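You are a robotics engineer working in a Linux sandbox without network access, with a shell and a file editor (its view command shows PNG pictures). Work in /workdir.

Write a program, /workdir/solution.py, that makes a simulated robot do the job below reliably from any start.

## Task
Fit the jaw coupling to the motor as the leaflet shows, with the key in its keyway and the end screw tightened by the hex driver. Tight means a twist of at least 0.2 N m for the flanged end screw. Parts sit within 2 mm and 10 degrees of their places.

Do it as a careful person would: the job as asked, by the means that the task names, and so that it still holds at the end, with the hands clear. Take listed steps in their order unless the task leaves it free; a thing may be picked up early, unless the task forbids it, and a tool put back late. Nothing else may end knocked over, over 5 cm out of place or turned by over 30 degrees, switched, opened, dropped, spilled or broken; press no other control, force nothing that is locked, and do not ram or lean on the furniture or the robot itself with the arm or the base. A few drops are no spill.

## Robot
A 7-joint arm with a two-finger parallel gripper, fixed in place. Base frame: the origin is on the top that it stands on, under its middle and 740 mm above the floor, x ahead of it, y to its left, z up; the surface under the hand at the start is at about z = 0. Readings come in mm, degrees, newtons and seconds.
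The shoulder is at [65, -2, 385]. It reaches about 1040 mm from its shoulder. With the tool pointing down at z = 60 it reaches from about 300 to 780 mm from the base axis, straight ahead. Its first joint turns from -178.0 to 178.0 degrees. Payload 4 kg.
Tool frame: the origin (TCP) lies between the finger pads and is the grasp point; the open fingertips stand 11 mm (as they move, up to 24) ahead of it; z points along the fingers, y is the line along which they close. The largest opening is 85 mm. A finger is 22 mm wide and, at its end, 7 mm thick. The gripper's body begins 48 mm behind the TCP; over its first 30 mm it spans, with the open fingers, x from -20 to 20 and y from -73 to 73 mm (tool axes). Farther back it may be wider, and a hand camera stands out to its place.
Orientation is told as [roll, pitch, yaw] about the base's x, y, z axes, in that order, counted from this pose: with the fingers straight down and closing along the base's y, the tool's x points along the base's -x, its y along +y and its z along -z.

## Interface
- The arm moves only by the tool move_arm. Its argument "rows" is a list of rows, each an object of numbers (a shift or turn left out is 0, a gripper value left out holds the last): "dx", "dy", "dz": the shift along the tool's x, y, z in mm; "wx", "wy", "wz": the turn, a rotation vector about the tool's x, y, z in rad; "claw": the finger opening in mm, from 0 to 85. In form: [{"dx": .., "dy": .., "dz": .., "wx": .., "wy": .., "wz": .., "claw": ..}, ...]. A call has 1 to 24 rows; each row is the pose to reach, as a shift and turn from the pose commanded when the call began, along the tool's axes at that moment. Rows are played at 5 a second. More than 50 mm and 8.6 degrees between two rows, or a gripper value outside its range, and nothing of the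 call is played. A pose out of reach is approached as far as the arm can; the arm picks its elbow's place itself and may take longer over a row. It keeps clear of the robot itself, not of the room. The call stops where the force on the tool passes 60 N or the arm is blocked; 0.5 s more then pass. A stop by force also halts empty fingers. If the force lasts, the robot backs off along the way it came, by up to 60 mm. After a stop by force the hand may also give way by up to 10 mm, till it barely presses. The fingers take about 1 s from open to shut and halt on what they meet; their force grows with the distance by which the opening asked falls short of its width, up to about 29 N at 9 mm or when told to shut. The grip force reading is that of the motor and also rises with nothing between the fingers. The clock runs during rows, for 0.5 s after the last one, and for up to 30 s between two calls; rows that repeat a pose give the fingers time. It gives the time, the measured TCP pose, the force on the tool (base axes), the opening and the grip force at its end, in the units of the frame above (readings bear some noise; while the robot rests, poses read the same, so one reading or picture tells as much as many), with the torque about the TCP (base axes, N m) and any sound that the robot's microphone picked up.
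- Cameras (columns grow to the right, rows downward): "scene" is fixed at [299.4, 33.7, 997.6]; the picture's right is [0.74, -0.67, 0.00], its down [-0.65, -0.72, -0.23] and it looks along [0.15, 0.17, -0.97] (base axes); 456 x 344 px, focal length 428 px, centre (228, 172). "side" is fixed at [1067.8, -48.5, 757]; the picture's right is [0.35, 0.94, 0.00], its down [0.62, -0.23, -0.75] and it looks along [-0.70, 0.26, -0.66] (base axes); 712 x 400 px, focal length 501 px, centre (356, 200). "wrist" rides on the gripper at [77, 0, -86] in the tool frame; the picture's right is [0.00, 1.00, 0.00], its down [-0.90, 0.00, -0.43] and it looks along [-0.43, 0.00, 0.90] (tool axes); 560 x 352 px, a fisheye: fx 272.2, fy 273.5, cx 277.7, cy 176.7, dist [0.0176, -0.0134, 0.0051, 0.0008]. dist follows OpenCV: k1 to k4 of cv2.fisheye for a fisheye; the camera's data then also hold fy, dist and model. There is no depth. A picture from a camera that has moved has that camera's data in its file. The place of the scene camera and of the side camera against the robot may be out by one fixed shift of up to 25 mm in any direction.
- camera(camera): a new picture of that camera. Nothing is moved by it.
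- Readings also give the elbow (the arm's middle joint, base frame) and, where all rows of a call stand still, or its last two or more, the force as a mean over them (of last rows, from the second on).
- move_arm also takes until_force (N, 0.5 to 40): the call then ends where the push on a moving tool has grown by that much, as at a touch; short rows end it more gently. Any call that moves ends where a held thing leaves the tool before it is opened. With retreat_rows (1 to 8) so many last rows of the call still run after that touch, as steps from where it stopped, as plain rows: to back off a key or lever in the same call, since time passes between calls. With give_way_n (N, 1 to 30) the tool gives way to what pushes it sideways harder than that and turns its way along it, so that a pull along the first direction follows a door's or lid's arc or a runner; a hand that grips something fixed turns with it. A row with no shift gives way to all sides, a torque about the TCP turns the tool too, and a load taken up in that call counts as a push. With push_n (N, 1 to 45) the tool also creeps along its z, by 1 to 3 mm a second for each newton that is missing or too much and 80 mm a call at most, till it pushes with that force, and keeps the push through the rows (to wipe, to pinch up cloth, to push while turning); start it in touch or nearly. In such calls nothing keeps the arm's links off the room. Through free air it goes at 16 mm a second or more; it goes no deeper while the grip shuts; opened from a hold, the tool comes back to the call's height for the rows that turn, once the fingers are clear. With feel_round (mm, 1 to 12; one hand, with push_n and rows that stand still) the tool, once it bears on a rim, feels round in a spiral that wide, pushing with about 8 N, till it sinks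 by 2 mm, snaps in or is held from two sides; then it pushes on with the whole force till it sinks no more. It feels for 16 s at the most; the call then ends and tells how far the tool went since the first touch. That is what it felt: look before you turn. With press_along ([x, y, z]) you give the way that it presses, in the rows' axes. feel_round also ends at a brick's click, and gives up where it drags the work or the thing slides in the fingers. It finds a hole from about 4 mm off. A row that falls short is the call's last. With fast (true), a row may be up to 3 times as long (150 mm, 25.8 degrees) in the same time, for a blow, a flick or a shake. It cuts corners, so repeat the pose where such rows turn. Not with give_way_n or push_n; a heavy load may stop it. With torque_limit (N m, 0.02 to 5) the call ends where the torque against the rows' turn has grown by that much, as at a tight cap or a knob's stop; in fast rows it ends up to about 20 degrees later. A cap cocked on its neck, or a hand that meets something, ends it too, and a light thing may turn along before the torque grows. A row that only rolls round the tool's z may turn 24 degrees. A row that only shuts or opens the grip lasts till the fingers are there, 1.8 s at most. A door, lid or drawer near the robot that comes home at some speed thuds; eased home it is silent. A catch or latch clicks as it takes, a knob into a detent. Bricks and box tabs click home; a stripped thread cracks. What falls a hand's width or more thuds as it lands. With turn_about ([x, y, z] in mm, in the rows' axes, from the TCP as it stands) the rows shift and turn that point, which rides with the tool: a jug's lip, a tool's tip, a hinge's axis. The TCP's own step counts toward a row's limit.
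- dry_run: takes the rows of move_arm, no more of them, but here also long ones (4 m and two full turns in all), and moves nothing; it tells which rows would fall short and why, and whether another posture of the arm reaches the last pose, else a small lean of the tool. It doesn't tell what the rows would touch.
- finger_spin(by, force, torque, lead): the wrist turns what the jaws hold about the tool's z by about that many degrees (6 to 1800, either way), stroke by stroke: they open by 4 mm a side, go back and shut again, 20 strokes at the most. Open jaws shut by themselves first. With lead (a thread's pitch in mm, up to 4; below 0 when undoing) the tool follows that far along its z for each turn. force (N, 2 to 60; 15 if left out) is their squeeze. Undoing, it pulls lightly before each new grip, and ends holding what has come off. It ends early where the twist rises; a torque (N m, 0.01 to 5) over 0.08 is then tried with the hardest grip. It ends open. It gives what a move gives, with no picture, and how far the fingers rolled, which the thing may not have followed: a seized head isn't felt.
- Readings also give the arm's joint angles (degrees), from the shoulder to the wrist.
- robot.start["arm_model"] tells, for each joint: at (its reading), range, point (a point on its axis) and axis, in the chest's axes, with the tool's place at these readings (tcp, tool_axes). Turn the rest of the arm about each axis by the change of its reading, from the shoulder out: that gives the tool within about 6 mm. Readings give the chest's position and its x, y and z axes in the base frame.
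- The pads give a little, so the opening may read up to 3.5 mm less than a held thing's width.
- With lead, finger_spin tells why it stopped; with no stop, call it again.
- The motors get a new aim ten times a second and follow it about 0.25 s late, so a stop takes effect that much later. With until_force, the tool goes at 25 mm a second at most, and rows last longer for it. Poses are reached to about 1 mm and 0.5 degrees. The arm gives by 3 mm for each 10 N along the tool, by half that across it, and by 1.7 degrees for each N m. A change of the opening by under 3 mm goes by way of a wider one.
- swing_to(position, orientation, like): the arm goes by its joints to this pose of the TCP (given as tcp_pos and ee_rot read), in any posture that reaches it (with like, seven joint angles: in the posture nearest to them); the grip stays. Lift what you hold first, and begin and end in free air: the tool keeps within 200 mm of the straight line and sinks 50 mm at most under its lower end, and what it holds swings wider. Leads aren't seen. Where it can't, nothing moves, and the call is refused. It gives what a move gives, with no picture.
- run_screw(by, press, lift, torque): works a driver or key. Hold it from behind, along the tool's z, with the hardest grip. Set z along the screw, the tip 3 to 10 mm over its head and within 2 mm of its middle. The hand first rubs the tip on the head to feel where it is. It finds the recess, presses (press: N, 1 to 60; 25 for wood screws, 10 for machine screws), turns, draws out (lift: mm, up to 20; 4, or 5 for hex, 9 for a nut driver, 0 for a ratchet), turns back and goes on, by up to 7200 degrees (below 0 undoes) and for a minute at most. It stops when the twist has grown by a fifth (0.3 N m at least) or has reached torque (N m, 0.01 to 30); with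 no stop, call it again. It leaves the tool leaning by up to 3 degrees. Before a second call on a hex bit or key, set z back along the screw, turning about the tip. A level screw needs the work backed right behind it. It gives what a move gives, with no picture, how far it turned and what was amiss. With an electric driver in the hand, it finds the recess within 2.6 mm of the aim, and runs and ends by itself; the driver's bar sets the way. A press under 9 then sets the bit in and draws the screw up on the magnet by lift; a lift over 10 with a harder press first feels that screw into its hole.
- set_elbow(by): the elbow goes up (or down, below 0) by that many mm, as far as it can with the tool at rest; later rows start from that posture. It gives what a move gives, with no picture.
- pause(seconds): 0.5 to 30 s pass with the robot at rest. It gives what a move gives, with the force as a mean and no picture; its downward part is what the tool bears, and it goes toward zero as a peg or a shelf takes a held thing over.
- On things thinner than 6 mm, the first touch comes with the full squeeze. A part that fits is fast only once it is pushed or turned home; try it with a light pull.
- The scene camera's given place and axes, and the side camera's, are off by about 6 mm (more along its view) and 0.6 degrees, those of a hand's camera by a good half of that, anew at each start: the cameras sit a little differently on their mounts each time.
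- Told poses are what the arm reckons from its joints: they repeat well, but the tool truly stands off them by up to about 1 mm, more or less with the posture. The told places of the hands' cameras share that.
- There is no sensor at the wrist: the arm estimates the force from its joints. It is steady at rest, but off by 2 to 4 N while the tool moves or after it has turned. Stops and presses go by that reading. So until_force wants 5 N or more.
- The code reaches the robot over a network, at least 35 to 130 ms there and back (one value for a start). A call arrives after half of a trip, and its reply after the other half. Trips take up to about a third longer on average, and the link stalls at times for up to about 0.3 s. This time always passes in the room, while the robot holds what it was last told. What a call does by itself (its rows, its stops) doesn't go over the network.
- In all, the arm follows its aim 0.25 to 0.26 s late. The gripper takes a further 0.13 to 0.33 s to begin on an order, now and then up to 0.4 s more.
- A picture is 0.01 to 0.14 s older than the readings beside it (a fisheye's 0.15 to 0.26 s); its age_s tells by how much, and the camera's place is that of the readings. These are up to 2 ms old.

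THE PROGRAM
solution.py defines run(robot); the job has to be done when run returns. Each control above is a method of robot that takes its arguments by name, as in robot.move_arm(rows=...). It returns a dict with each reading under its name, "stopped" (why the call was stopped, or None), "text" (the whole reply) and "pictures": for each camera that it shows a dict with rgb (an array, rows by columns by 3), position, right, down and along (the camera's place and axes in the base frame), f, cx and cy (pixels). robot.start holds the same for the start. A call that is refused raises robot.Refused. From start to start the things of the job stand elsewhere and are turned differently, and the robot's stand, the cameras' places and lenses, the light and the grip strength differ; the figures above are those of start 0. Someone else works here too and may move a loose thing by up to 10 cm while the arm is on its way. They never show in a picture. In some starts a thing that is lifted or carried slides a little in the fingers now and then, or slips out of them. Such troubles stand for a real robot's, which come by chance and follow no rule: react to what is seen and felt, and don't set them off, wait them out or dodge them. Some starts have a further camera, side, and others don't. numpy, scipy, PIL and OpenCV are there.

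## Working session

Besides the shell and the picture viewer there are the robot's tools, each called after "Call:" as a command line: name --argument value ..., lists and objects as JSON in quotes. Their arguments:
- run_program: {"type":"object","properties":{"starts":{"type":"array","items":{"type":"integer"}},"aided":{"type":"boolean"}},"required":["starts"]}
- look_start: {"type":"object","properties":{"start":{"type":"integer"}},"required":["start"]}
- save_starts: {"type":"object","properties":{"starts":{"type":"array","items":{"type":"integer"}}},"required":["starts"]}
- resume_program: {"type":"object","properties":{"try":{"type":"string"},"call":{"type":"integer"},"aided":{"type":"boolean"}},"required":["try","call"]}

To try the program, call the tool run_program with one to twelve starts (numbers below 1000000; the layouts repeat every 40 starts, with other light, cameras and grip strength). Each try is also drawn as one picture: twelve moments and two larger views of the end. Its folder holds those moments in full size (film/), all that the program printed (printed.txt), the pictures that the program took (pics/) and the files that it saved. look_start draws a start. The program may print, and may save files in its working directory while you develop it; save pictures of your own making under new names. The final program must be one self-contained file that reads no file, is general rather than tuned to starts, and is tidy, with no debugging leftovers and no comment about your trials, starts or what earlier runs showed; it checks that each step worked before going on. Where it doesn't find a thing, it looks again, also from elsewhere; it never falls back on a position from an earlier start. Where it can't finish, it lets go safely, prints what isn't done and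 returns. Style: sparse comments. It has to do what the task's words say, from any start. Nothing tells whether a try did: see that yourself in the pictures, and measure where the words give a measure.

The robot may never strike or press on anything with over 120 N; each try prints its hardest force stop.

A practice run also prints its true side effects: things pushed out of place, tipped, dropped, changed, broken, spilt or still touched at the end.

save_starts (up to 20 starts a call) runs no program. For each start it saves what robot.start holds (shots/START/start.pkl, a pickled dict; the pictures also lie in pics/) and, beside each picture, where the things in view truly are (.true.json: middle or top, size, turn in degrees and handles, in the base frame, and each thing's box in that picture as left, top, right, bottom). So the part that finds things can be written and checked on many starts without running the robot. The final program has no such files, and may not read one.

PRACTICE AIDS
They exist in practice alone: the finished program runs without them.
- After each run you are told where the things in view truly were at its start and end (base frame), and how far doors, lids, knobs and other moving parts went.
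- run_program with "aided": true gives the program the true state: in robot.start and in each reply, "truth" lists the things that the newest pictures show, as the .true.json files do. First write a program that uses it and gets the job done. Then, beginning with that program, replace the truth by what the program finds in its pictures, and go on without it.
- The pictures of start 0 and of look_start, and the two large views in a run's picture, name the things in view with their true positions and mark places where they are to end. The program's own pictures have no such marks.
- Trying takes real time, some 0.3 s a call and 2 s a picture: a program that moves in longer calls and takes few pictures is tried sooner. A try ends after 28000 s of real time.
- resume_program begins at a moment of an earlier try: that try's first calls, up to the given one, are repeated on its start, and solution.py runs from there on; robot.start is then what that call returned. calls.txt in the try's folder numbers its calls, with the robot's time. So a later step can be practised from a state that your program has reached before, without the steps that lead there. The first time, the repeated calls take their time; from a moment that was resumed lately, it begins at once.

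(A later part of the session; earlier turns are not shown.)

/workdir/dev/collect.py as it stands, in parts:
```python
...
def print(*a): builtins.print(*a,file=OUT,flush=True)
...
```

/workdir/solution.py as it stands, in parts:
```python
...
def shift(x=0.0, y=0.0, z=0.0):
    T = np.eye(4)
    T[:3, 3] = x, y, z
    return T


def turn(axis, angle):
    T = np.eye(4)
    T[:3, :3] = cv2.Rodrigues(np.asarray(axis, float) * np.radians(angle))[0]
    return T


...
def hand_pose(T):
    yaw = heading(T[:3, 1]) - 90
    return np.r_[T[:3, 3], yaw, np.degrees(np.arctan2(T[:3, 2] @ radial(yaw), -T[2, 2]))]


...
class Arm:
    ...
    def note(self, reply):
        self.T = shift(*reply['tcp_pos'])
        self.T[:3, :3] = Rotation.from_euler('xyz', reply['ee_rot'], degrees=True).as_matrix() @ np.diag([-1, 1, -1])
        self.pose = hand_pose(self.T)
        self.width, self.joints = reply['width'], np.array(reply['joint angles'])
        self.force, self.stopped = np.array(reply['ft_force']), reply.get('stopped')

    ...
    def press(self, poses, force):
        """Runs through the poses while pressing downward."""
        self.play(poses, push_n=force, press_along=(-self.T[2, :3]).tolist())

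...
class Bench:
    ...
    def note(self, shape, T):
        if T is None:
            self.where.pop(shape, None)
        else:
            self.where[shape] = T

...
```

```bash
cd /workdir; sed -n 1621,2108p solution.py
```

```text
                    if gap > 0.5:
                        yield min(gap, 5) + room[-1] / 5 - abs(to_polar(end)[0] - 480) / 30 - awkward(end) - ahead / 2, pose, out

    def draw_clear(self, part, T):
        """Draws a part that the fingers cannot get round into the open; False if there is no way to."""
        for _, pose, out in sorted(self.draws(part, T), key=lambda draw: -draw[0])[:20]:
            if (way := self.way_out(pose, 0, part.shape, inv(hand_frame(pose)) @ T)) is not None and self.can_reach(pose, 0, way):
                self.travel(backed(pose, way, 120), 0)
                self.move(backed(pose, way, 50))
                self.feel(backed(pose, way, -2), 6, step=2.5)
                self.arm.press(line(self.arm.pose, backed(self.arm.pose, out, DRAW), 3), 4)
                self.lose(part, shift(*DRAW / 2 * out) @ T)
                self.missed = ()
                self.rise(80)
                return True
        return False

    def comes_free(self, way):
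        """Lifts what the hand has taken, gently at first; lets it go again if it holds fast."""
        part, T = self.held, self.arm.T @ self.hold
        stuck = self.feel(backed(self.arm.pose, way, 10), 20, step=2.5)
        if stuck:
            self.let_go(6)
            self.lose(part, T)
        self.retreat(25)
        return not stuck

    def put_down(self, T):
        part = self.held
        self.travel(raised(pose_for(T, self.hold), 35))
        self.inspect_hold()
        self.feel(raised(pose_for(T, self.hold), 6), 6, step=3)
        for _ in range(3):
            self.feel(raised(pose_for(T, self.hold), -2.5), 6, step=0.7)
            if (self.arm.T @ self.hold)[2, 3] < T[2, 3] + 1.5:
                break
        self.let_go(12)
        self.where[part.shape] = right_way_up(part, T)
        self.rise(60)
        if abs(self.arm.pose[4]) > 30:
            self.travel(np.r_[raised(self.arm.pose, 90)[:4], 0])

    def lay_down(self):
        """Puts what the hand holds on a free spot of the bench."""
        if not self.held:
            return
        self.rise(30)
        part, hold, width = self.held, self.hold, self.held_width
        spots = self.free_spots(self.arm.pose)
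        stable = sorted(rests(part, hold, width), key=lambda rest: tipped(part, rest) + abs(pose_for(rest, hold)[4]) / 9)
        tilts = (-50, 50) if part is HEX_DRIVER else (self.arm.pose[4], 0)
        for i, rest in enumerate(stable + [grounded(part.shape, hand_frame([0, 0, 0, 0, tilt]) @ hold) for tilt in tilts]):
            for goal in islice(self.placings(part, rest, hold, width, spots), 8):
                if self.can_reach(pose_for(goal, hold), width):
                    self.put_down(goal)
                    if i >= len(stable):
                        self.lose(part, goal)
                    return
        raise Trouble(f'there is no place to put the {part.name} down')

    def fetch(self, part, merit, tilts=(0,)):
        """Ends with the part in the hand, by the grasp that merit(hold) rates best; it gives None for a useless one."""
        def useful(T):
            return ((g.merit + m, g) for g in self.grasps(part, T, part.grip, tilts) if (m := merit(g.hold)) is not None)

        for _ in range(9):
            if part.shape not in self.where:
                self.search(part)
            T = self.where[part.shape]
            best = [] if part is self.astray else [g for _, g in sorted(useful(T), key=lambda rated: -rated[0])[:12]]
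            grasp = next((g for g in best if self.can_take(part, T, g) and g.way[2] > 0.99), None)
            if grasp is None:
                self.set_aside(part, lambda goal: any(useful(goal)))
            elif self.grip(part, grasp):
                return
        raise Trouble(f'the {part.name} could not be picked up')


# ---------------------------------------------------------------- fitting the parts

NUDGES = [(0, 0), (0, 0), (0.7, 0), (-0.7, 0), (0, 0.7), (0, -0.7), (1.4, 0), (-1.4, 0), (0.8, 1.2), (-0.8, -1.2)]


class Fitter(Hands):
    def motor_in(self, view):
        """The motor's pose as this view has it, which takes up the arm's own error in this posture."""
        T = self.where[MOTOR]
        return slid(T, *fit(MOTOR, [view], lambda x, v: slid(T, *x), [1.5, 1.5, 0.4, 1], others=self.in_front(view, MOTOR)))

    def best_seat(self, part, hold):
        """The merit and the turn of the best way to seat a part that is held so."""
        best = (None, None)
        spins = np.arange(0, 360, part.period) if part.period else np.arange(0, 360, 30) - hand_pose(inv(hold))[3]
        for spin in spins if tilt_of(hold) > 160 else ():
            pose = pose_for(self.where[MOTOR] @ upright(0, part.seat[0], part.release, spin), hold)
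            if reachable(pose) and reachable(raised(pose, 60)):
                merit = 2 * min(self.gap(pose, part.grip[2] + part.ease, part.shape), 1.5) - awkward(pose)
                if best[0] is None or merit > best[0]:
                    best = merit, spin
        return best

    def insert(self, part):
        spin, motor = self.best_seat(part, self.hold)[1], self.where[MOTOR]
        if spin is None:
            self.lay_down()
            raise Trouble(f'the {part.name} sits askew in the fingers')

        def at(z, aside=(0, 0)):
            pose = pose_for(motor @ upright(0, part.seat[0], z, spin), self.hold)
            return pose + np.r_[rotated(aside, pose[3]), 0, 0, 0]

        self.travel(at(part.entry + 30))
        motor = self.motor_in(self.inspect_hold())
        for aside in NUDGES:
            self.move(at(part.entry + 4), 0.4)
            motor = self.motor_in(self.inspect_hold())
            self.move(at(part.entry + 2, aside), 0.2)
            for _ in range(2):
                self.feel(at(part.release - 3 * (part.release == part.seat[1]), aside), 7, step=1.2)
                foot = (self.arm.T @ self.hold)[2, 3] - motor[2, 3]
                if foot < part.release + 2:
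                    self.let_go(part.ease)
                    self.rise(45)
                    return
                if foot > part.entry - 2:
                    break
            self.rise(part.entry + 4 - min(foot, part.entry))
        self.lay_down()
        if part is SHAFT_KEY:
            self.check_hub()
        raise Trouble(f'the {part.name} does not go into its place')

    def check_hub(self):
        """A key that misses its keyway may turn the hub, which then has to be fitted anew."""
        askew = self.offset_of(MOTOR_HUB, [v for v in self.round_motor() if v])[1]
        if abs(askew) > 2.5:
            self.where[HUB], self.astray = self.where[HUB] @ turn(Z, askew), MOTOR_HUB
            self.fitted -= {MOTOR_HUB}

    def offset_of(self, part, views):
        """How far above its seat the views have the part, how far it is turned, and how well that fits."""
        motors, others = {v: self.motor_in(v) for v in views}, self.others(part.shape)

        def place(x, v):
            return motors[v] @ upright(0, part.seat[0], part.seat[1] + x[0], x[1])

        def value(x):
            return np.mean([agreement(part.shape, [v], place(x, v)[None], others)[0] for v in views])

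        turns = (0, -6, 6, -12, 12, -18, 18, -24, 24) if part is MOTOR_HUB else (0,)
        rough = np.array(max(product(np.arange(-2, 20.0), turns), key=value))
        spread = [1, 3 if part is MOTOR_HUB else 0.01]
        x = rough + fit(part.shape, views, lambda x, v: place(rough + x, v), spread, (2, 1.5, 1.2), others)
        return x[0], x[1], value(x)

    def keyway_filled(self, view):
        """Empty, the keyway is dark; the end of the key, level with the shaft's, is as bright as that."""
        motor = self.motor_in(view)
        spots = at_height(square(1.2) + [0, SHAFT_KEY.seat[0]], SHAFT_TOP), at_height(polygon(6.3, 4, 45) * [1, 0.8], SHAFT_TOP)
        key, shaft = (np.median(View.sample(view.planes, view.project(apply(motor, points)))[:, 0]) for points in spots)
        return 0.72 < key / shaft < 1.4

    def is_home(self, part):
        """Looks from all sides whether the part sits in its place, and notes it there if so."""
        around = self.round_motor()
        views = [v for v in around if v]
        above, askew, match = self.offset_of(part, views)
        there = np.mean([self.keyway_filled(v) for v in views]) > 0.6 if part is SHAFT_KEY else match > 0.42
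        if not there or above > part.play or abs(askew) > 2.5:
            return False
        self.where[part.shape], self.astray = self.where[MOTOR] @ upright(0, *part.seat), None
        self.before = around, dict(self.where)
        self.fitted |= {part}
        return True

    def mount(self, part):
        if part is SHAFT_KEY and MOTOR_HUB not in self.fitted:
            self.mount(MOTOR_HUB)
        if not self.held:
            if part.shape not in self.where:
                self.search(part)
            if part is self.astray and self.is_home(part):
                return
            self.fetch(part, lambda hold: self.best_seat(part, hold)[0])
        self.rise(40)
        self.inspect_hold()
        self.insert(part)
        if not self.is_home(part):
            self.lose(part, self.where[part.shape])
            raise Trouble(f'the {part.name} is not in its place')


# ---------------------------------------------------------------- the hex driver

HEAD, SOCKET, HEAD_HOME, PIVOT = 22.5, 3.7, 152.5, 21
MOTOR_TOP, STAND_TOP, TUBE_TOP = 116.1, 12.0, 34.0


class Job(Fitter):
    entered = None  # where, and at which yaw, the tip last went into the socket

    def tip(self):
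        return (self.arm.T @ self.hold)[:3, 3]

    def head(self):
        return apply(self.where[SCREW], HEAD * Z)

    def driver_at(self, tip, yaw, hold=None):
        """The hand pose at that yaw that holds the driver upright with its tip there."""
        hold = self.hold if hold is None else hold
        return pose_for(upright(*tip, yaw - hand_pose(inv(hold))[3]), hold)

    def driver_tilt(self, hold=None):
        return self.driver_at((0, 0, 0), 0, hold)[4]

    def pivot(self):
        """The point of the driver that lies between the fingertips, about which it turns in them."""
        return pinch_of(self.hold, PIVOT)

    def slide(self):
        """How far the handle has slid out of the fingers."""
        return self.pivot()[2] - HEX_DRIVER.grip[0]

    def twist(self, angle, push=6):
        tip, yaw = self.tip(), self.arm.pose[3]
        turns = np.linspace(0, angle, int(abs(angle) / 7) + 2)[1:]
        self.arm.press([self.driver_at(tip, yaw + a) for a in turns], push)
        self.check_hold()

    def fit_lean(self, view, T):
        """Sets the hold from the picture, for a driver whose tip is known to be where T has it."""
        axes = upright(*T[:3, 3], self.arm.pose[3])
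        poses = np.array([axes @ turn(Y, a) @ inv(axes) @ T for a in sorted(np.arange(-14, 14.1, 0.25), key=abs)])
        off_pads = np.array([abs(apply(hold, pinch_of(hold, PIVOT))[0]) for hold in inv(view.hand) @ poses])
        T = poses[(agreement(DRIVER, [view], poses, self.others()) - 0.02 * (off_pads - 6).clip(0)).argmax()]
        lean = fit(DRIVER, [view], lambda x, v: T @ turn([*x, 0], 1), [0.7, 0.7], (5, 3, 2, 1.5), self.others())
        self.hold = self.taken = inv(view.hand) @ T @ turn([*lean, 0], 1)

    def sight_tip(self):
        """Finds the end of the shank in a new picture, its height being known unless it has slid far; gives the picture."""
        view = self.arm.look()
        self.check_hold()
        T = view.hand @ self.hold
        axes = upright(*apply(T, self.pivot()), self.arm.pose[3])

        def leaning(T, leans):
            poses = np.array([axes @ turn([*lean, 0], 1) @ inv(axes) @ T for lean in leans])
            ends = agreement(DRIVER_TIP, [view], poses) - agreement(DRIVER_TIP, [view], poses @ shift(z=-12))
            return poses, ends - 0.015 * norm(leans * [3, 1], axis=1)

        def likelihood(slide):
            poses, ends = leaning(T @ shift(z=-slide), leans[leans[:, 0] == 0])
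            return (ends + 3 * agreement(DRIVER, [view], poses)).max() - 0.006 * slide

        leans = np.array(sorted(product(np.arange(-1.5, 1.6, 0.25), np.arange(-10, 10.1, 0.25)), key=norm))
        slide = max(range(35), key=likelihood)
        poses, ends = leaning(T @ shift(z=-slide * (slide > 14)), leans)
        T = poses[ends.argmax()]
        self.fit_lean(view, slid(T, *fit(DRIVER_TIP, [view], lambda x, v: slid(T, *x), [1, 1])))
        return view

    def touch(self, point, yaw, above):
        """Feels down from above the point; gives the height at which the tip meets something."""
        self.move(self.driver_at(point + above * Z, yaw), 0.5)
        heights = []
        for step in (2, 0.6, 0.6, 0.6):
            if not self.feel(self.driver_at(point - 15 * Z, yaw), 6, step):
                raise Trouble('the tip of the driver finds nothing to touch')
            heights.append(self.tip()[2])
            self.rise(2.5)
            if len(heights) > 1 and abs(heights[-1] - heights[-2]) < 1:
                break
        return heights[-1]

    def gauge(self, point, yaw, clear):
        """Sets the tip down on a level spot of known height, then sights it that far above; gives the picture."""
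        self.travel(self.driver_at(point + (clear + 35) * Z, yaw))
        self.sight_tip()
        self.hold = self.hold @ shift(z=point[2] - self.touch(point, yaw, 45))
        self.move(self.driver_at(point + clear * Z, yaw))
        return self.sight_tip()

    def draw_out(self):
        """Lifts the tip out of the socket, easing it to and fro if it binds."""
        goal = self.tip()[2] + SOCKET + 5
        for angle in (7, -14, 14, -7, 0):
            bound = self.feel(raised(self.arm.pose, goal - self.tip()[2]), 8, step=3)
            if self.tip()[2] > goal - 3:
                return
            if bound:
                self.twist(angle, 1)
        raise Trouble('the driver sticks in the socket')

    def enter(self, head, yaw):
        """Sets the tip down over the socket and turns till it drops in; False if it does not."""
        def inside():
            return self.tip()[2] < head[2] - SOCKET + 1.3

        self.move(self.driver_at(head + 2.5 * Z, yaw), 0.25)
        self.feel(self.driver_at(head - 6.5 * Z, yaw), 6, step=0.9)
        if not inside():
            any(self.twist(-22, 5) or inside() for _ in range(3))
            self.twist(10, 4)
        if inside():
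            self.entered = (head + self.tip()) / 2, yaw
            return True
        self.draw_out()
        return False

    def engage(self, yaw):
        """Finds the tip and the socket anew, by sight and by touch, and sets the one into the other."""
        axis, side = self.where[MOTOR][:3, 3], radial(yaw + 90)
        head = self.motor_in(self.gauge(axis + 38 * side + MOTOR_TOP * Z, yaw, 52))[:3, 3]
        self.move(self.driver_at(head + 168 * Z, yaw))
        head[2] = self.touch(np.r_[head[:2], self.head()[2]] + 3.7 * side, yaw, 7)
        self.where[SCREW][2, 3] = head[2] - HEAD
        if not any(self.enter(head + np.r_[rotated(aside, yaw), 0], yaw) for aside in NUDGES[1:]):
            raise Trouble('the driver does not find the socket')

    def regrip(self, tilt):
        """Slides the fingers down the lightly held handle and leans the hand about it, while the socket holds the tip."""
        driver, slide = self.arm.T @ self.hold, self.slide()
        self.arm.claw(self.held_width - 4)
        if slide > 8:
            self.arm.play(line(self.arm.pose, self.arm.pose - np.r_[(slide + 4) * driver[:3, 2], 0, 0], 3))
            self.arm.play([raised(self.arm.pose, 0.3 * max(self.arm.force[2] - 3, 0))])
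            self.hold = inv(self.arm.T) @ driver
        start, in_hand = self.arm.pose, np.array([0, 0, PIVOT])
        fixed = apply(self.arm.T, in_hand)
        tilts = np.linspace(start[4], tilt, int(abs(tilt - start[4]) / 3) + 2)[1:]
        self.arm.play([np.r_[fixed - apply(hand_frame([0, 0, 0, start[3], t]), in_hand), start[3], t] for t in tilts])
        self.arm.claw(0)
        self.fit_lean(self.arm.look(), driver)
        self.move(self.driver_at(self.tip(), self.arm.pose[3]), 0.7)

    def good_yaw(self, tilt, lead):
        """A yaw over the screw, that far before the one with the most room to turn either way for a hand that leans by tilt."""
        hold = inv(hand_frame([0, 0, HEX_DRIVER.grip[0], 0, tilt]) @ shift(z=-PIVOT))
        yaws = heading(self.head() - SHOULDER) + 180 + np.arange(-160, 161, 10)
        poses = [self.driver_at(self.head(), yaw, hold) for yaw in yaws]
        ok = np.array([reachable(raised(p, -40)) and reachable(raised(p, 40)) and self.gap(p, 32) > 20 for p in poses])
        return min(yaws[(np.convolve(ok, np.hanning(17), 'same') * ok).argmax()] + lead, yaws[-2])

    def stroke(self):
        """Turns the screw as far as the wrist goes. True once it is so tight that the handle's facets push the pads apart."""
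        rises = 0
        while rises < 2 and to_polar(self.arm.pose)[3] > -105:
            width = self.arm.width
            self.twist(-10 if rises else -40)
            rises += self.arm.width > width + 0.25
        self.where[SCREW][2, 3] = min(self.head()[2], self.tip()[2] + SOCKET) - HEAD
        self.twist(14, 3)
        return rises == 2

    def turn_back(self):
        """Draws the driver out and sets it in again, a whole number of flats further back."""
        head = self.tip() + SOCKET * Z
        self.draw_out()
        start, back = self.arm.pose[3], 60 * ((148 - to_polar(self.arm.pose)[3]) // 60)
        if abs(wrap(start + back - self.entered[1])) < 70:
            head[:2] = self.entered[0][:2]
        self.arm.play([self.driver_at(head + 5 * Z, start + a) for a in np.linspace(0, back, int(back / 7.5) + 2)[1:]])
        self.check_hold()
        if not self.enter(head, start + back):
            self.engage(start + back)

    def take_driver(self):
        if self.held and not (-20 < self.driver_tilt() < 55 and self.pivot()[2] > 70):
            self.lay_down()
        if not self.held:
            tilts = 0, -10, 10, 16, 22, 28, 34, 40, -46, -52
            self.fetch(HEX_DRIVER, lambda hold: 0.0 if -11 < self.driver_tilt(hold) < 46 else None, tilts)
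            self.rise(50)

    def tighten(self):
        self.take_driver()
        self.engage(self.good_yaw(self.driver_tilt(), 20))
        for _ in range(20):
            if abs(self.driver_tilt()) > 4 or self.slide() > 8:
                self.regrip(0)
            if self.stroke():
                self.draw_out()
                if self.head()[2] > HEAD_HOME + 2:
                    raise Trouble('the end screw stops short of its seat')
                return
            self.turn_back()
        raise Trouble('the end screw does not get tight')

    def yaw_at_stand(self, tilt):
        """The best yaw for setting the driver into its stand with a hand that leans by that much, or None."""
        pinch = apply(self.where[STAND], (HEX_DRIVER.grip[0] + 4) * Z)
        poses = [np.r_[apply(hand_frame([*pinch, yaw, tilt]), -PIVOT * Z), yaw, tilt] for yaw in range(0, 360, 5)]
        poses.sort(key=awkward)
        return next((p[3] for p in poses if reachable(p) and reachable(raised(p, 50)) and self.gap(p, 40) > 10), None)

    def put_back(self):
        self.take_driver()
        if STAND not in self.where:
            raise Trouble('the stand is not to be seen')
        if self.yaw_at_stand(self.driver_tilt()) is None:
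            tilts = [t for t in range(0, 45, 4) if all(self.yaw_at_stand(t + d) is not None for d in (-3, 0, 3))]
            if not tilts:
                raise Trouble('the stand is out of reach')
            self.engage(self.good_yaw(tilts[0], 60))
            self.twist(-45)  # feeling for the socket may have eased the screw
            self.twist(14, 3)
            self.regrip(tilts[0])
            self.draw_out()
        yaw, stand = self.yaw_at_stand(self.driver_tilt()), self.where[STAND]
        if yaw is None:
            raise Trouble('the driver sits askew in the fingers')
        beside = stand[:3, 3] + STAND_TOP * Z + radial(yaw + 90) * (-17 if radial(yaw + 90) @ stand[:3, 0] > 0 else 17)
        self.travel(self.driver_at(beside + 65 * Z, yaw))
        if self.stand_moved([self.arm.look()]):
            raise Trouble('the stand has been moved')
        view = self.gauge(beside, yaw, 30)
        stand = slid(stand, *fit(STAND, [view], lambda x, v: slid(stand, *x), [1.5, 1.5, 0.5], others=self.in_front(view, STAND)))
        if not any(self.sink(apply(stand, TUBE_TOP * Z) + np.r_[1.3 * rotated(aside, yaw), 0], yaw) for aside in NUDGES[1:]):
            raise Trouble('the driver does not go back into its stand')
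        self.let_go(12)
        self.where[DRIVER] = stand @ shift(z=4)
        self.rise(65)
        if not self.follow(HEX_DRIVER, [self.arm.look()]):
            self.lose(HEX_DRIVER, stand)
            raise Trouble('the driver has not stayed in its stand')

    def sink(self, mouth, yaw):
        """Lowers the tip into the stand's tube; False if it does not go down to the bottom."""
        self.move(self.driver_at(np.r_[mouth[:2], max(self.tip()[2], TUBE_TOP + 3)], yaw), 0.5)
        self.move(self.driver_at(mouth + 3 * Z, yaw), 0.3)
        for _ in range(3):
            self.feel(self.driver_at(mouth - 33 * Z, yaw), 7, step=2)
            if self.tip()[2] < 9:
                return True
            if self.tip()[2] > TUBE_TOP - 4:
                break
        self.rise(TUBE_TOP + 5 - self.tip()[2])
        return False

    def recover(self):
        """Takes the empty hand up from where a step went wrong, in another posture of the arm if need be."""
        try:
            self.retreat(30)
        except Trouble:
            self.arm.unwind(to_polar(self.arm.pose)[1])

    def insist(self, step):
        """Does the step, again if it goes wrong; gives the trouble that remains, or None."""
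        troubles = []
        while len(troubles) < 14 and sum(not isinstance(trouble, Slip) for trouble in troubles) < 6:
            try:
                if troubles and not self.held:
                    self.recover()
                return step()
            except Exception as trouble:
                troubles.append(trouble)
                print(f'Trouble: {trouble}.')
        return troubles[-1]

    def stand_clear(self):
        """Puts down what the hand holds and takes the hand up out of the way."""
        if self.held is HEX_DRIVER:
            self.insist(self.put_back)
        if self.held:
            self.lay_down()
        self.rise(FREE_AIR)


def run(robot):
    job = Job(robot)
    steps = [('find the motor and the parts', job.survey),
             ('fit the motor hub', partial(job.mount, MOTOR_HUB)),
             ('put the key in its keyway', partial(job.mount, SHAFT_KEY)),
             ('put in the end screw', partial(job.mount, END_SCREW)),
             ('tighten the end screw', job.tighten),
             ('put the driver back in its stand', job.put_back),
             ('fit the spider', partial(job.mount, COUPLING_SPIDER)),
             ('fit the pump hub', partial(job.mount, PUMP_HUB))]
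    left = []
    for i, (name, step) in enumerate(steps):
        if job.insist(step) is None:
            continue
        left.append(name)
        if step != job.put_back or job.held and job.insist(job.lay_down):
            left += [name for name, _ in steps[i + 1:]]
            break
    job.insist(job.stand_clear)
    print(f'Not done: {"; ".join(left)}.' if left else 'The coupling is fitted and the end screw is tight.')
```

```bash
cd /workdir; ls runs/062_start3326 | head; head -5 runs/062_start3326/calls.txt | cut -c1-400; sed -n 520,560p runs/062_start3326/calls.txt | cut -c1-260; ls dev | head -150; cat dev/debug.py | head -80
```

```text
calls.txt
film
film.png
pics
printed.txt
solution.py
1 1.3 s move_arm
2 9.8 s swing_to
3 11.0 s move_arm
4 12.0 s pause
5 12.1 s camera
520 708.3 s pause
521 708.4 s camera
522 710.4 s move_arm
523 711.5 s pause
524 711.5 s camera
525 712.6 s move_arm
526 713.4 s move_arm
527 714.1 s move_arm
528 714.9 s move_arm
529 720.3 s move_arm
530 721.1 s move_arm
531 722.8 s move_arm
532 723.6 s move_arm
533 724.4 s move_arm
534 725.5 s pause
535 725.6 s camera
536 726.6 s move_arm
537 727.4 s move_arm
538 728.2 s move_arm
539 728.9 s move_arm
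540 729.7 s move_arm
541 730.4 s move_arm
542 731.2 s move_arm
543 735.7 s move_arm
544 736.9 s move_arm
545 737.9 s pause
546 738.9 s move_arm
547 739.9 s pause
548 740.0 s camera
549 740.5 s dry_run
550 743.3 s move_arm
551 744.3 s pause
552 744.4 s camera
553 745.5 s move_arm
554 746.5 s pause
555 746.7 s camera
556 747.9 s move_arm
557 750.9 s move_arm
558 751.9 s pause
559 752.0 s camera
560 752.9 s move_arm
F.py
L.py
P.py
U.py
a.py
ba0.py
cal.pkl
cam.npy
chk.py
col.py
collect.py
corr0.npy
d.sh
debug.py
e.sh
e1.py
e10.py
e11.py
e12.py
e13.py
e2.py
e3.py
e4.py
e5.py
e6.py
e7.py
e8.py
e9.py
ed.py
explib.py
f1.py
fit0.py
geo.py
kin.py
lay.py
mk.sh
mont.py
o1.py
o2.py
ov.py
p1.py
p2.py
p3.py
p4.py
p5.py
p6.py
solution_055.py
solution_061.py
src
src_022
src_026
src_030
src_038
src_040
src_045
src_046
src_048
src_054
src_055
src_061
st.py
summ.py
t1.py
t10.py
t11.py
t12.py
t13.py
t14.py
t15.py
t16.py
t17.py
t18.py
t19.py
t2.py
t20.py
t21.py
t22.py
t23.py
t24.py
t25.py
t26.py
t27.py
t28.py
t29.py
t3.py
t30.py
t31.py
t32.py
t33.py
t34.py
t35.py
t36.py
t37.py
t38.py
t39.py
t4.py
t40.py
t41.py
t42.py
t43.py
t44.py
t45.py
t5.py
t6.py
t7.py
t8.py
t9.py
turn.py
x_drop.py
x_far.py
x_foot.py
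x_j.py
x_p.py
x_r27.py
x_s.py
x_t.py


# ---- development logging
import pickle,builtins,traceback,functools
np.set_printoptions(precision=2,suppress=True,linewidth=200)
print=lambda *a:(builtins.print(*a),dbg(*a))
OUT=open('dbg.txt','w'); LOG=[]; STATE={'truth':{},'calls':0,'t':0,'ctx':[]}
def dbg(*a): builtins.print('%4d %5.0f'%(STATE['calls'],STATE['t']),'  '*len(STATE['ctx']),*a,file=OUT,flush=True)
TRUE={'motor hub':('motor hub',19.5),'key':('shaft key',12),'end screw':('flanged end screw',11.25),'spider':('coupling spider',7.5),'pump hub':('pump hub',19.5),'hex driver':('hex driver',67)}
class Spy:
    def __init__(s,r): s._r=r; s.start=r.start; s.Refused=r.Refused
    def __getattr__(s,n):
        f=getattr(s._r,n)
        def g(**k):
            r=f(**k); STATE['calls']+=1; STATE['t']=r.get('t',STATE['t'])
            if n=='camera':
                STATE['truth']={t['name']:t for t in r.get('truth') or []}; STATE['pic']=r['pictures']['wrist']
            if r.get('stopped') and 'as much as was asked' not in r['stopped']: dbg('STOP',n,r['stopped'][:150],r.get('tcp_pos'),r.get('ft_force'),r.get('width'))
            if n=='dry_run' and 'row' in str(r.get('would fall short')): dbg('DRY',r['text'][:130])
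            for key in r:
                if 'sound' in key or 'heard' in key: dbg('SOUND',key,r[key])
            return r
        return g
def err(part,T):
    n,h=TRUE[part.name]; t=STATE['truth'].get(n)
    if not t or T is None: return '-'
    d=apply(T,[0,0,h])-t['centre']; d=turn(Z,-JOB.arm.pose[3])[:3,:3]@d
    return 'err%s yaw%.0f tilt %.0f/%s'%(d.round(1),wrap(heading(T[:3,0])-t['yaw'],part.period) if part.period else 0,angle_between(T[:3,2],Z),t['tilt'])
def short(x):
    if isinstance(x,Part): return x.name
    if isinstance(x,Grasp): return 'grasp(%s w%d o%d)'%(to_polar(pose_for(JOB.where[x.part.shape],x.hold)).round() if hasattr(x,'part') else '',x.width,x.opening)
    if isinstance(x,np.ndarray): return str(x[:3,3].round(1))+' y%.0f'%heading(x[:3,0]) if x.shape==(4,4) else str(x.round(1))
    if isinstance(x,(list,tuple)): return '('+','.join(short(i) for i in x)+')'
    if isinstance(x,float): return '%.2f'%x
    if isinstance(x,View): return 'v'
    return '' if callable(x) else str(x)
def trace(cls,name,after=None,enter=False):
    if not hasattr(cls,name): return
    f=getattr(cls,name)
    def g(self,*a,**k):
        if enter: dbg(name,*map(short,a))
        STATE['ctx'].append(name+':'+next((p.name for p in a if isinstance(p,Part)),''))
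        try: r=f(self,*a,**k)
        except Trouble as e:
            STATE['ctx'].pop()
            if not hasattr(e,'seen'): e.seen=1; dbg('TROUBLE in',name,e)
            raise
        except Exception as e:
            STATE['ctx'].pop()
            if not hasattr(e,'seen'): e.seen=1; dbg('CRASH',traceback.format_exc()[-500:])
            raise
        STATE['ctx'].pop()
        if after: dbg('<'+name,after(self,r,*a))
        return r
    setattr(cls,name,g)
_note=Arm.note
def note(self,reply):
    _note(self,reply); self.twist=float(self.T[:3,2]@reply['ft_torque'])
Arm.note=note
_look=Arm.look
def look(self):
    v=_look(self)
    LOG.append(dict(joints=self.joints.copy(),ctx=list(STATE['ctx']),pic=STATE['pic'],T=self.T.copy(),w=self.width,truth=STATE['truth'],mount=self.mount.copy(),call=STATE['calls'],
        where={n:JOB.where[s].copy() for n,s in globals().items() if isinstance(s,Shape) and s in JOB.where},held=JOB.held and JOB.held.name,hold=None if JOB.hold is None else JOB.hold.copy()))
    return v
Arm.look=look
trace(Job,'survey',lambda s,r:'mount %s motor %s '%(s.arm.mount,short(s.where[MOTOR]))+' '.join('%s %s;'%(p.name,short(s.where.get(p.shape))) for p in (*PARTS,HEX_DRIVER)))
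trace(Job,'mount',None,True)
for n in ('set_aside','search','put_down','tighten','put_back','regrip','run_down','insert','engage','take_again','lay_down','turn_back'): trace(Job,n,None,True)
trace(Job,'grip',lambda s,r,p,g:'%s polar %s w %.1f/%d'%(r,to_polar(s.arm.pose).round(),s.arm.width,g.opening))
trace(Job,'follow',lambda s,r,p,v:'#%d %s %s'%(len(LOG)-1,r,err(p,s.where.get(p.shape))))
trace(Job,'inspect_hold',lambda s,r,*a:'#%d hold %s pitch %.1f %s a%.2f'%(len(LOG)-1,s.hold[:3,3],np.degrees(np.arctan2(s.hold[0,2],-s.hold[2,2])),err(s.held,s.arm.T@s.hold),agreement(s.held.shape,[r],(r.hand@s.hold)[None],s.others())[0]))
trace(Job,'motor_in',lambda s,r,v:turn(Z,-s.arm.pose[3])[:3,:3]@(r-s.where[MOTOR])[:3,3] if s.held else '')
trace(Job,'twist',lambda s,r,*a:'%s tip %s rel %.0f w %.1f t7 %.2f F %s'%(a,s.tip(),to_polar(s.arm.pose)[3],s.arm.width,s.arm.twist,s.arm.force))
trace(Job,'enter',lambda s,r,h,y:'%s head %s tip %s'%(r,h,s.tip()))
trace(Job,'offset_of',lambda s,r,p,v:short(r)+' '+str([(t['centre'],t['yaw'],t['tilt']) for k,t in STATE['truth'].items() if k==TRUE[p.name][0]]))
trace(Job,'regrip',lambda s,r,t:'tilt %.1f hold %s %s'%(s.driver_tilt(),s.hold[:3,3],err(s.held,s.arm.T@s.hold)))
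trace(Job,'touch',lambda s,r,p,*a:'%.1f for %.1f'%(r,p[2]))
trace(Job,'examine',lambda s,r,p,*a:'#%d %s %s'%(len(LOG)-1,r,err(p,s.where.get(p.shape))))
trace(Job,'feel',lambda s,r,p,*a:'%s left %s foot %s F %s'%(r,(s.arm.pose-p)[:3],(s.arm.T@JOB.hold)[2,3].round(1) if JOB.held else '',s.arm.force))
```

```bash
cd /workdir; ls -d runs/059* runs/054* runs/058* 2>/dev/null; for d in runs/059* runs/054*; do echo == $d; grep -n -B9 'put_back' $d/dbg.txt | grep twist | tail -5 | cut -c1-170; done; cat dev/x_t.py; cat dev/x_j.py | head -40
```

```text
runs/054_start1000
runs/054_start1196
runs/054_start1448
runs/054_start1502
runs/054_start1544
runs/054_start1585
runs/054_start1627
runs/054_start1669
runs/054_start1710
runs/054_start1752
runs/054_start1794
runs/054_start1817
runs/058_start1000
runs/058_start2139
runs/058_start2185
runs/058_start2236
runs/058_start2364
runs/058_start2404
runs/059_start2364
runs/059_start2604
runs/059_start2644
runs/059_start2684
== runs/059_start2364
309- 753   988    <twist (-40,) tip [238.78 537.88 149.89] rel 64 w 23.1 t7 -0.17 F [ 0.9 -2.1  3.9]
310- 754   990    <twist (-40,) tip [238.45 541.14 149.49] rel 24 w 23.6 t7 -0.21 F [2.7 0.5 4.5]
311- 755   991    <twist (-10,) tip [239.22 540.09 149.19] rel 14 w 23.1 t7 -0.26 F [2.  0.9 5.2]
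312- 756   992    <twist (-10,) tip [238.86 539.31 149.19] rel 5 w 23.6 t7 -0.38 F [ 1.1 -0.5  4.6]
313- 757   993    <twist (14, 3) tip [238.7  539.19 149.19] rel 18 w 23.6 t7 0.15 F [1.  0.4 2.3]
== runs/059_start2604
226- 543   740    <twist (-40,) tip [237.52 539.96 149.81] rel 77 w 24.0 t7 -0.30 F [-1.8 -1.4  5. ]
227- 544   741    <twist (-10,) tip [239.   539.02 149.59] rel 68 w 23.1 t7 -0.35 F [-0.3 -0.6  5.3]
228- 545   742    <twist (-10,) tip [239.   539.98 149.4 ] rel 58 w 23.7 t7 -0.46 F [1.1 0.1 5.4]
229- 546   743    <twist (14, 3) tip [238.91 539.31 149.8 ] rel 70 w 23.7 t7 0.08 F [-1.6  0.3  2.3]
== runs/059_start2644
== runs/059_start2684
325- 727   958    <twist (-40,) tip [239.62 538.61 149.79] rel 4 w 23.2 t7 -0.57 F [ 1.4 -1.2  7. ]
326- 728   960    <twist (-40,) tip [242.78 540.41 149.5 ] rel -35 w 23.6 t7 -0.66 F [2.8 3.  3.6]
327- 729   960    <twist (-10,) tip [242.42 540.14 149.3 ] rel -45 w 23.2 t7 -0.82 F [1.1 2.  7.4]
328- 730   962    <twist (-10,) tip [242.1  539.02 149.1 ] rel -55 w 24.0 t7 -0.87 F [2.9 3.  6.6]
329- 731   963    <twist (14, 3) tip [241.8  539.23 149.1 ] rel -42 w 24.0 t7 -0.34 F [2.7 4.2 1.8]
== runs/054_start1000
353- 912  1351    <twist (-40,) tip [550.04 208.86 149.41] rel 70 w 23.9 t7 -0.24 F [-0.2 -2.7  5.9]
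354- 913  1352    <twist (-10,) tip [550.52 210.72 149.31] rel 60 w 23.7 t7 -0.20 F [2.3 0.8 4.9]
355- 914  1353    <twist (-10,) tip [550.87 211.52 149.01] rel 50 w 23.1 t7 -0.33 F [3.3 1.9 7.3]
356- 915  1354    <twist (-10,) tip [550.19 210.54 148.91] rel 40 w 23.9 t7 -0.36 F [1.9 0.  3. ]
357- 916  1356    <twist (14, 3) tip [550.1  210.4  148.91] rel 54 w 23.9 t7 -0.11 F [ 3.3 -0.4  2.6]
== runs/054_start1196
== runs/054_start1448
262- 663  1028    <twist (-40,) tip [466.64 -97.03 149.84] rel 107 w 24.0 t7 -0.47 F [-0.3 -0.1  5.6]
263- 664  1030    <twist (-10,) tip [467.1  -96.69 149.54] rel 96 w 23.7 t7 -0.26 F [0.4 0.4 5.4]
264- 665  1031    <twist (-10,) tip [466.7  -97.7  149.33] rel 87 w 23.2 t7 -0.58 F [ 0.2 -1.6  5.5]
265- 666  1032    <twist (-10,) tip [467.15 -97.97 149.23] rel 77 w 24.0 t7 -0.49 F [ 0.8 -1.4  5.3]
266- 667  1033    <twist (14, 3) tip [466.63 -97.85 149.43] rel 90 w 24.0 t7 0.21 F [ 2.  -0.5  2.2]
== runs/054_start1502
== runs/054_start1544
== runs/054_start1585
205- 481   772    <twist (-40,) tip [572.74 206.18 149.8 ] rel 101 w 23.5 t7 -0.02 F [-0.2 -2.6  4.5]
206- 482   773    <twist (-10,) tip [572.98 206.83 149.5 ] rel 91 w 23.5 t7 -0.31 F [-0.3 -0.9  4.7]
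207- 483   774    <twist (-10,) tip [572.69 208.33 149.4 ] rel 81 w 24.0 t7 -0.30 F [-0.6 -0.6  5.9]
208- 484   776    <twist (14, 3) tip [572.13 207.91 149.5 ] rel 94 w 24.0 t7 0.07 F [ 0. -1.  2.]
== runs/054_start1627
== runs/054_start1669
219- 504   804    <twist (-40,) tip [549.5  191.9  149.55] rel 81 w 23.7 t7 -0.15 F [-2.4 -1.2  6.8]
220- 505   806    <twist (-10,) tip [549.6  191.14 149.43] rel 71 w 23.7 t7 -0.36 F [-0.5 -1.   3.3]
221- 506   807    <twist (-10,) tip [549.31 189.98 149.25] rel 61 w 24.1 t7 -0.20 F [-2.3 -3.8  4.8]
222- 507   808    <twist (14, 3) tip [549.53 189.88 149.24] rel 74 w 24.1 t7 0.19 F [-1.9 -2.9  2.1]
== runs/054_start1710
== runs/054_start1752
271- 618  1001    <twist (-40,) tip [538.97 168.91 149.31] rel 97 w 23.1 t7 -0.28 F [-1.  -2.3  5.1]
272- 619  1004    <twist (-40,) tip [538.43 169.62 148.52] rel 58 w 23.5 t7 -0.48 F [-2.8  0.5  6.2]
273- 620  1005    <twist (-10,) tip [538.93 170.65 148.31] rel 47 w 24.0 t7 -0.47 F [-2.7  0.4  3.2]
274- 621  1006    <twist (14, 3) tip [538.46 170.79 148.32] rel 61 w 24.0 t7 -0.21 F [-2.4  2.4  1.6]
== runs/054_start1794
230- 536   839    <twist (-40,) tip [539.72 169.8  145.14] rel -25 w 23.9 t7 -0.39 F [ 6.4 -2.3  3. ]
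231- 537   840    <twist (-10,) tip [538.71 169.24 144.52] rel -35 w 23.9 t7 -0.46 F [ 2.7 -2.4  5.7]
232- 538   841    <twist (-10,) tip [538.17 169.82 144.02] rel -45 w 23.2 t7 -0.27 F [ 4.6 -1.2  3.9]
233- 539   842    <twist (-10,) tip [539.01 169.01 143.62] rel -55 w 23.9 t7 -0.52 F [ 3.1 -2.4  4.8]
234- 540   844    <twist (14, 3) tip [538.79 169.59 143.61] rel -42 w 23.9 t7 0.10 F [ 3.7 -2.1  2.5]
== runs/054_start1817
def restore(robot):
    job=Job(robot); job.arm.mount=np.array([0.46450467761464875, 4.061569116409838, -1.1372528119499183, -0.025609834891688832, 0.20364982954408217, 0.02691014085856561])
    job.where[MOTOR]=np.array([[-1.0, 0.00118, 0.0, 499.63059], [-0.00118, -1.0, 0.0, 140.40754], [0.0, 0.0, 1.0, 0.0], [0.0, 0.0, 0.0, 1.0]])
    job.where[LEAFLET]=np.array([[-0.99995, -0.01021, 0.0, 561.4384], [0.01021, -0.99995, 0.0, -207.88818], [0.0, 0.0, 1.0, 0.0], [0.0, 0.0, 0.0, 1.0]])
    job.where[PLINTH]=np.array([[1.0, 0.0, 0.0, 0.0], [0.0, 1.0, 0.0, 0.0], [0.0, 0.0, 1.0, 0.0], [0.0, 0.0, 0.0, 1.0]])
    job.where[STAND]=np.array([[-0.96363, 0.26725, 0.0, 270.39099], [-0.26725, -0.96363, 0.0, 61.86195], [0.0, 0.0, 1.0, 0.0], [0.0, 0.0, 0.0, 1.0]])
    job.where[HUB]=np.array([[-1.0, 0.00118, 0.0, 499.63059], [-0.00118, -1.0, 0.0, 140.40754], [0.0, 0.0, 1.0, 119.5], [0.0, 0.0, 0.0, 1.0]])
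    job.where[KEY]=np.array([[-1.0, 0.00118, 0.0, 499.61952], [-0.00118, -1.0, 0.0, 149.80753], [0.0, 0.0, 1.0, 119.0], [0.0, 0.0, 0.0, 1.0]])
    job.where[SCREW]=np.array([[-1.0, 0.00118, 0.0, 499.63059], [-0.00118, -1.0, 0.0, 140.40754], [0.0, 0.0, 1.0, 131.57155], [0.0, 0.0, 0.0, 1.0]])
    job.where[SPIDER]=np.array([[0.92703, -0.37498, 0.0, 643.07697], [0.37498, 0.92703, 0.0, 103.28088], [0.0, 0.0, 1.0, 0.36638], [0.0, 0.0, 0.0, 1.0]])
    job.where[PUMP]=np.array([[0.9724, -0.23331, 0.0, 477.08592], [0.23331, 0.9724, 0.0, -11.93993], [0.0, 0.0, 1.0, 0.05678], [0.0, 0.0, 0.0, 1.0]])
    job.held=[p for p in (*PARTS,HEX_DRIVER) if p.name=='hex driver'][0]; job.hold=job.taken=np.array([[0.965627, 0.257306, 0.036848, 0.7903], [0.257466, -0.966287, 0.000426, 0.017137], [0.035715, 0.009075, -0.999321, 120.192869], [0.0, 0.0, 0.0, 1.0]]); job.held_width=job.arm.width
    return job

def _run(robot):
    job=restore(robot); job.held_width=23.2; tot=0; out=[]
    def rep():
        job.arm.look(); t=STATE['truth'].get('flanged end screw',{})
        out.append('%d:%s/%.2f/%.1f'%(tot,t.get('yaw'),job.arm.twist,job.arm.width))
    rep()
    for a in [4,4,3,3,3,3,3,3,3,3,4,4,4,4]+[-4]*17:
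        job.twist(a,4); tot+=a; rep()
    print(' '.join(out))

def _run(robot):
    job=Job(robot); print('joints',job.arm.joints,'usual',posture(job.arm.pose)[2].round(), 'elbow',robot.start['elbow'],to_polar(job.arm.pose).round())
```

```bash
cd /workdir; for d in 062_start3326 062_start3280 061_start3049 062_start3418; do echo == $d; python3 - <<E
L=[l.split() for l in open('runs/$d/calls.txt')]
run=0;ends=[]
for i,l in enumerate(L):
    if l[3]=='move_arm': run+=1
    else:
        if run>=13: ends.append((i,run))
        run=0
print(ends)
i=[e for e in ends][-1][0]
print(' '.join('%s:%.1f%s'%(L[k][0],float(L[k][1])-float(L[k-1][1]),L[k][3][0]) for k in range(i-18,i+8)))
E
done
```

```text
== 062_start3326
[(313, 19), (467, 152), (511, 30)]
494:2.2m 495:1.3m 496:1.4m 497:1.3m 498:1.0m 499:1.2m 500:1.9m 501:0.9m 502:0.7m 503:0.8m 504:2.1m 505:1.3m 506:1.0m 507:2.0m 508:1.1m 509:1.3m 510:1.1m 511:1.0m 512:1.0p 513:0.1c 514:0.8m 515:0.7m 516:0.8m 517:0.8m 518:1.2m 519:4.2m
== 062_start3280
[(483, 17), (501, 16), (532, 18), (572, 38), (602, 19), (626, 22), (655, 16), (679, 22), (707, 17), (731, 22), (754, 21), (780, 24), (807, 16), (831, 22), (873, 21)]
856:0.8m 857:0.8m 858:1.8m 859:0.8m 860:2.6m 861:0.8m 862:0.8m 863:0.8m 864:0.7m 865:0.8m 866:2.9m 867:1.9m 868:1.2m 869:1.7m 870:1.6m 871:0.7m 872:2.4m 873:1.0m 874:1.0p 875:0.1c 876:0.8m 877:1.2m 878:1.2m 879:5.5m 880:3.7m 881:1.1p
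== 061_start3049
[(350, 49), (509, 145)]
492:1.8m 493:1.9m 494:1.2m 495:1.2m 496:5.4m 497:2.4m 498:0.8m 499:0.8m 500:0.8m 501:0.8m 502:3.2m 503:1.8m 504:1.0m 505:1.0m 506:1.0m 507:1.1m 508:1.3m 509:4.5m 510:1.1p 511:0.1c 512:1.2m 513:1.1p 514:0.1c 515:1.1m 516:0.8m 517:0.8m
== 062_start3418
[(414, 17), (466, 50), (560, 82), (608, 35), (653, 32), (684, 19), (728, 21)]
711:0.7m 712:0.8m 713:1.9m 714:0.8m 715:2.9m 716:0.7m 717:0.8m 718:0.9m 719:0.7m 720:0.8m 721:2.2m 722:1.4m 723:1.0m 724:1.9m 725:1.3m 726:1.2m 727:2.6m 728:1.1m 729:1.1p 730:0.0c 731:0.8m 732:0.8m 733:1.1m 734:4.5m 735:1.0p 736:0.1c
```

```bash
cd /workdir/dev; cat > x_twist.py <<'E'


def run(robot):
    arm = Arm(robot)
    def read():
        r = robot.pause(seconds=0.5); arm.note(r)
        tq = r['ft_torque'][2]
        c = robot.camera(camera='wrist')
        t = {t['name']: t for t in c.get('truth') or []}
        s = t.get('flanged end screw', {})
        return tq, s, t
    tq, s, t = read()
    axis = np.array((s or t['motor hub'])['centre'], float) * [1, 1, 0]
    print('0: tq %.2f screw %s yaw %s w %.1f' % (tq, s.get('centre'), s.get('yaw'), arm.width))
    total = 0
    for _ in range(14):
        T = shift(*axis) @ turn(Z, -3) @ shift(*-axis) @ arm.T
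        arm.press([hand_pose(T)], 5); total += 3
        tq, s, t = read()
        print('%d: tq %.2f yaw %s w %.1f F %s' % (total, tq, s.get('yaw'), arm.width, arm.force))
E
cat src/*.py x_twist.py > ../solution.py; python3 -m py_compile ../solution.py && echo ok
```

```text
ok
```

Call:
resume_program --try "061_start3049" --call 507 --aided true

```text
start 3049: the program ran to its end; ended at 742 s after 44 calls; force stops 0; side effects: wc driver is still touched; picture: runs/063_start3049/film.png
truly, at the start (base frame, mm): motor hub middle [500.0, -89.0, 20.0], turned 45.0 degrees; coupling spider middle [681.0, -196.0, 8.0], turned 46.0 degrees; pump hub middle [847.0, -132.0, 20.0], turned -77.0 degrees; flanged end screw middle [394.0, -147.0, 11.0], turned -159.0 degrees; hex driver middle [266.0, -257.0, 71.0], turned -155.0 degrees; leaflet middle [479.0, -500.0, 133.0], turned 179.0 degrees; parts block middle [316.0, -234.0, 17.0], turned -155.0 degrees; lid middle [70.0, -630.0, 153.0], turned -165.0 degrees
truly, at the end (base frame, mm): motor hub middle [550.0, -210.0, 139.0], turned -180.0 degrees; coupling spider middle [681.0, -196.0, 8.0], turned 46.0 degrees; pump hub middle [847.0, -132.0, 20.0], turned -77.0 degrees; flanged end screw middle [550.0, -210.0, 141.0], turned -110.0 degrees; hex driver middle [550.0, -210.0, 216.0], turned -31.0 degrees; leaflet middle [479.0, -500.0, 133.0], turned 179.0 degrees; parts block middle [316.0, -234.0, 17.0], turned -155.0 degrees
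0: tq -0.04 screw [550.0, -210.0, 141.0] yaw -109.0 w 24.0
3: tq -0.01 yaw -109.0 w 24.0 F [-1.4 -1.8  1.2]
6: tq -0.05 yaw -109.0 w 24.0 F [-1.9  0.3  6.6]
9: tq -0.04 yaw -109.0 w 24.0 F [-2.5 -1.3  5.7]
12: tq 0.01 yaw -109.0 w 24.0 F [-1.4  0.   4.3]
15: tq 0.26 yaw -109.0 w 24.0 F [-1.  -1.3  2.2]
18: tq 0.14 yaw -109.0 w 24.0 F [-1.9 -0.1  6.1]
21: tq 0.17 yaw -109.0 w 24.0 F [0.1 0.  3.1]
24: tq 0.08 yaw -109.0 w 23.6 F [-2.6 -0.4  7.2]
27: tq 0.06 yaw -109.0 w 23.6 F [-2.  -1.   4.1]
30: tq 0.09 yaw -109.0 w 23.2 F [-1.   0.8  2.4]
33: tq 0.23 yaw -109.0 w 23.2 F [-1.1 -0.9  3.9]
36: tq 0.23 yaw -109.0 w 23.6 F [-0.2  1.7  5.7]
39: tq 0.14 yaw -110.0 w 23.6 F [-0.2 -2.7  2.2]
42: tq 0.21 yaw -110.0 w 24.0 F [0.4 0.2 4.2]
```

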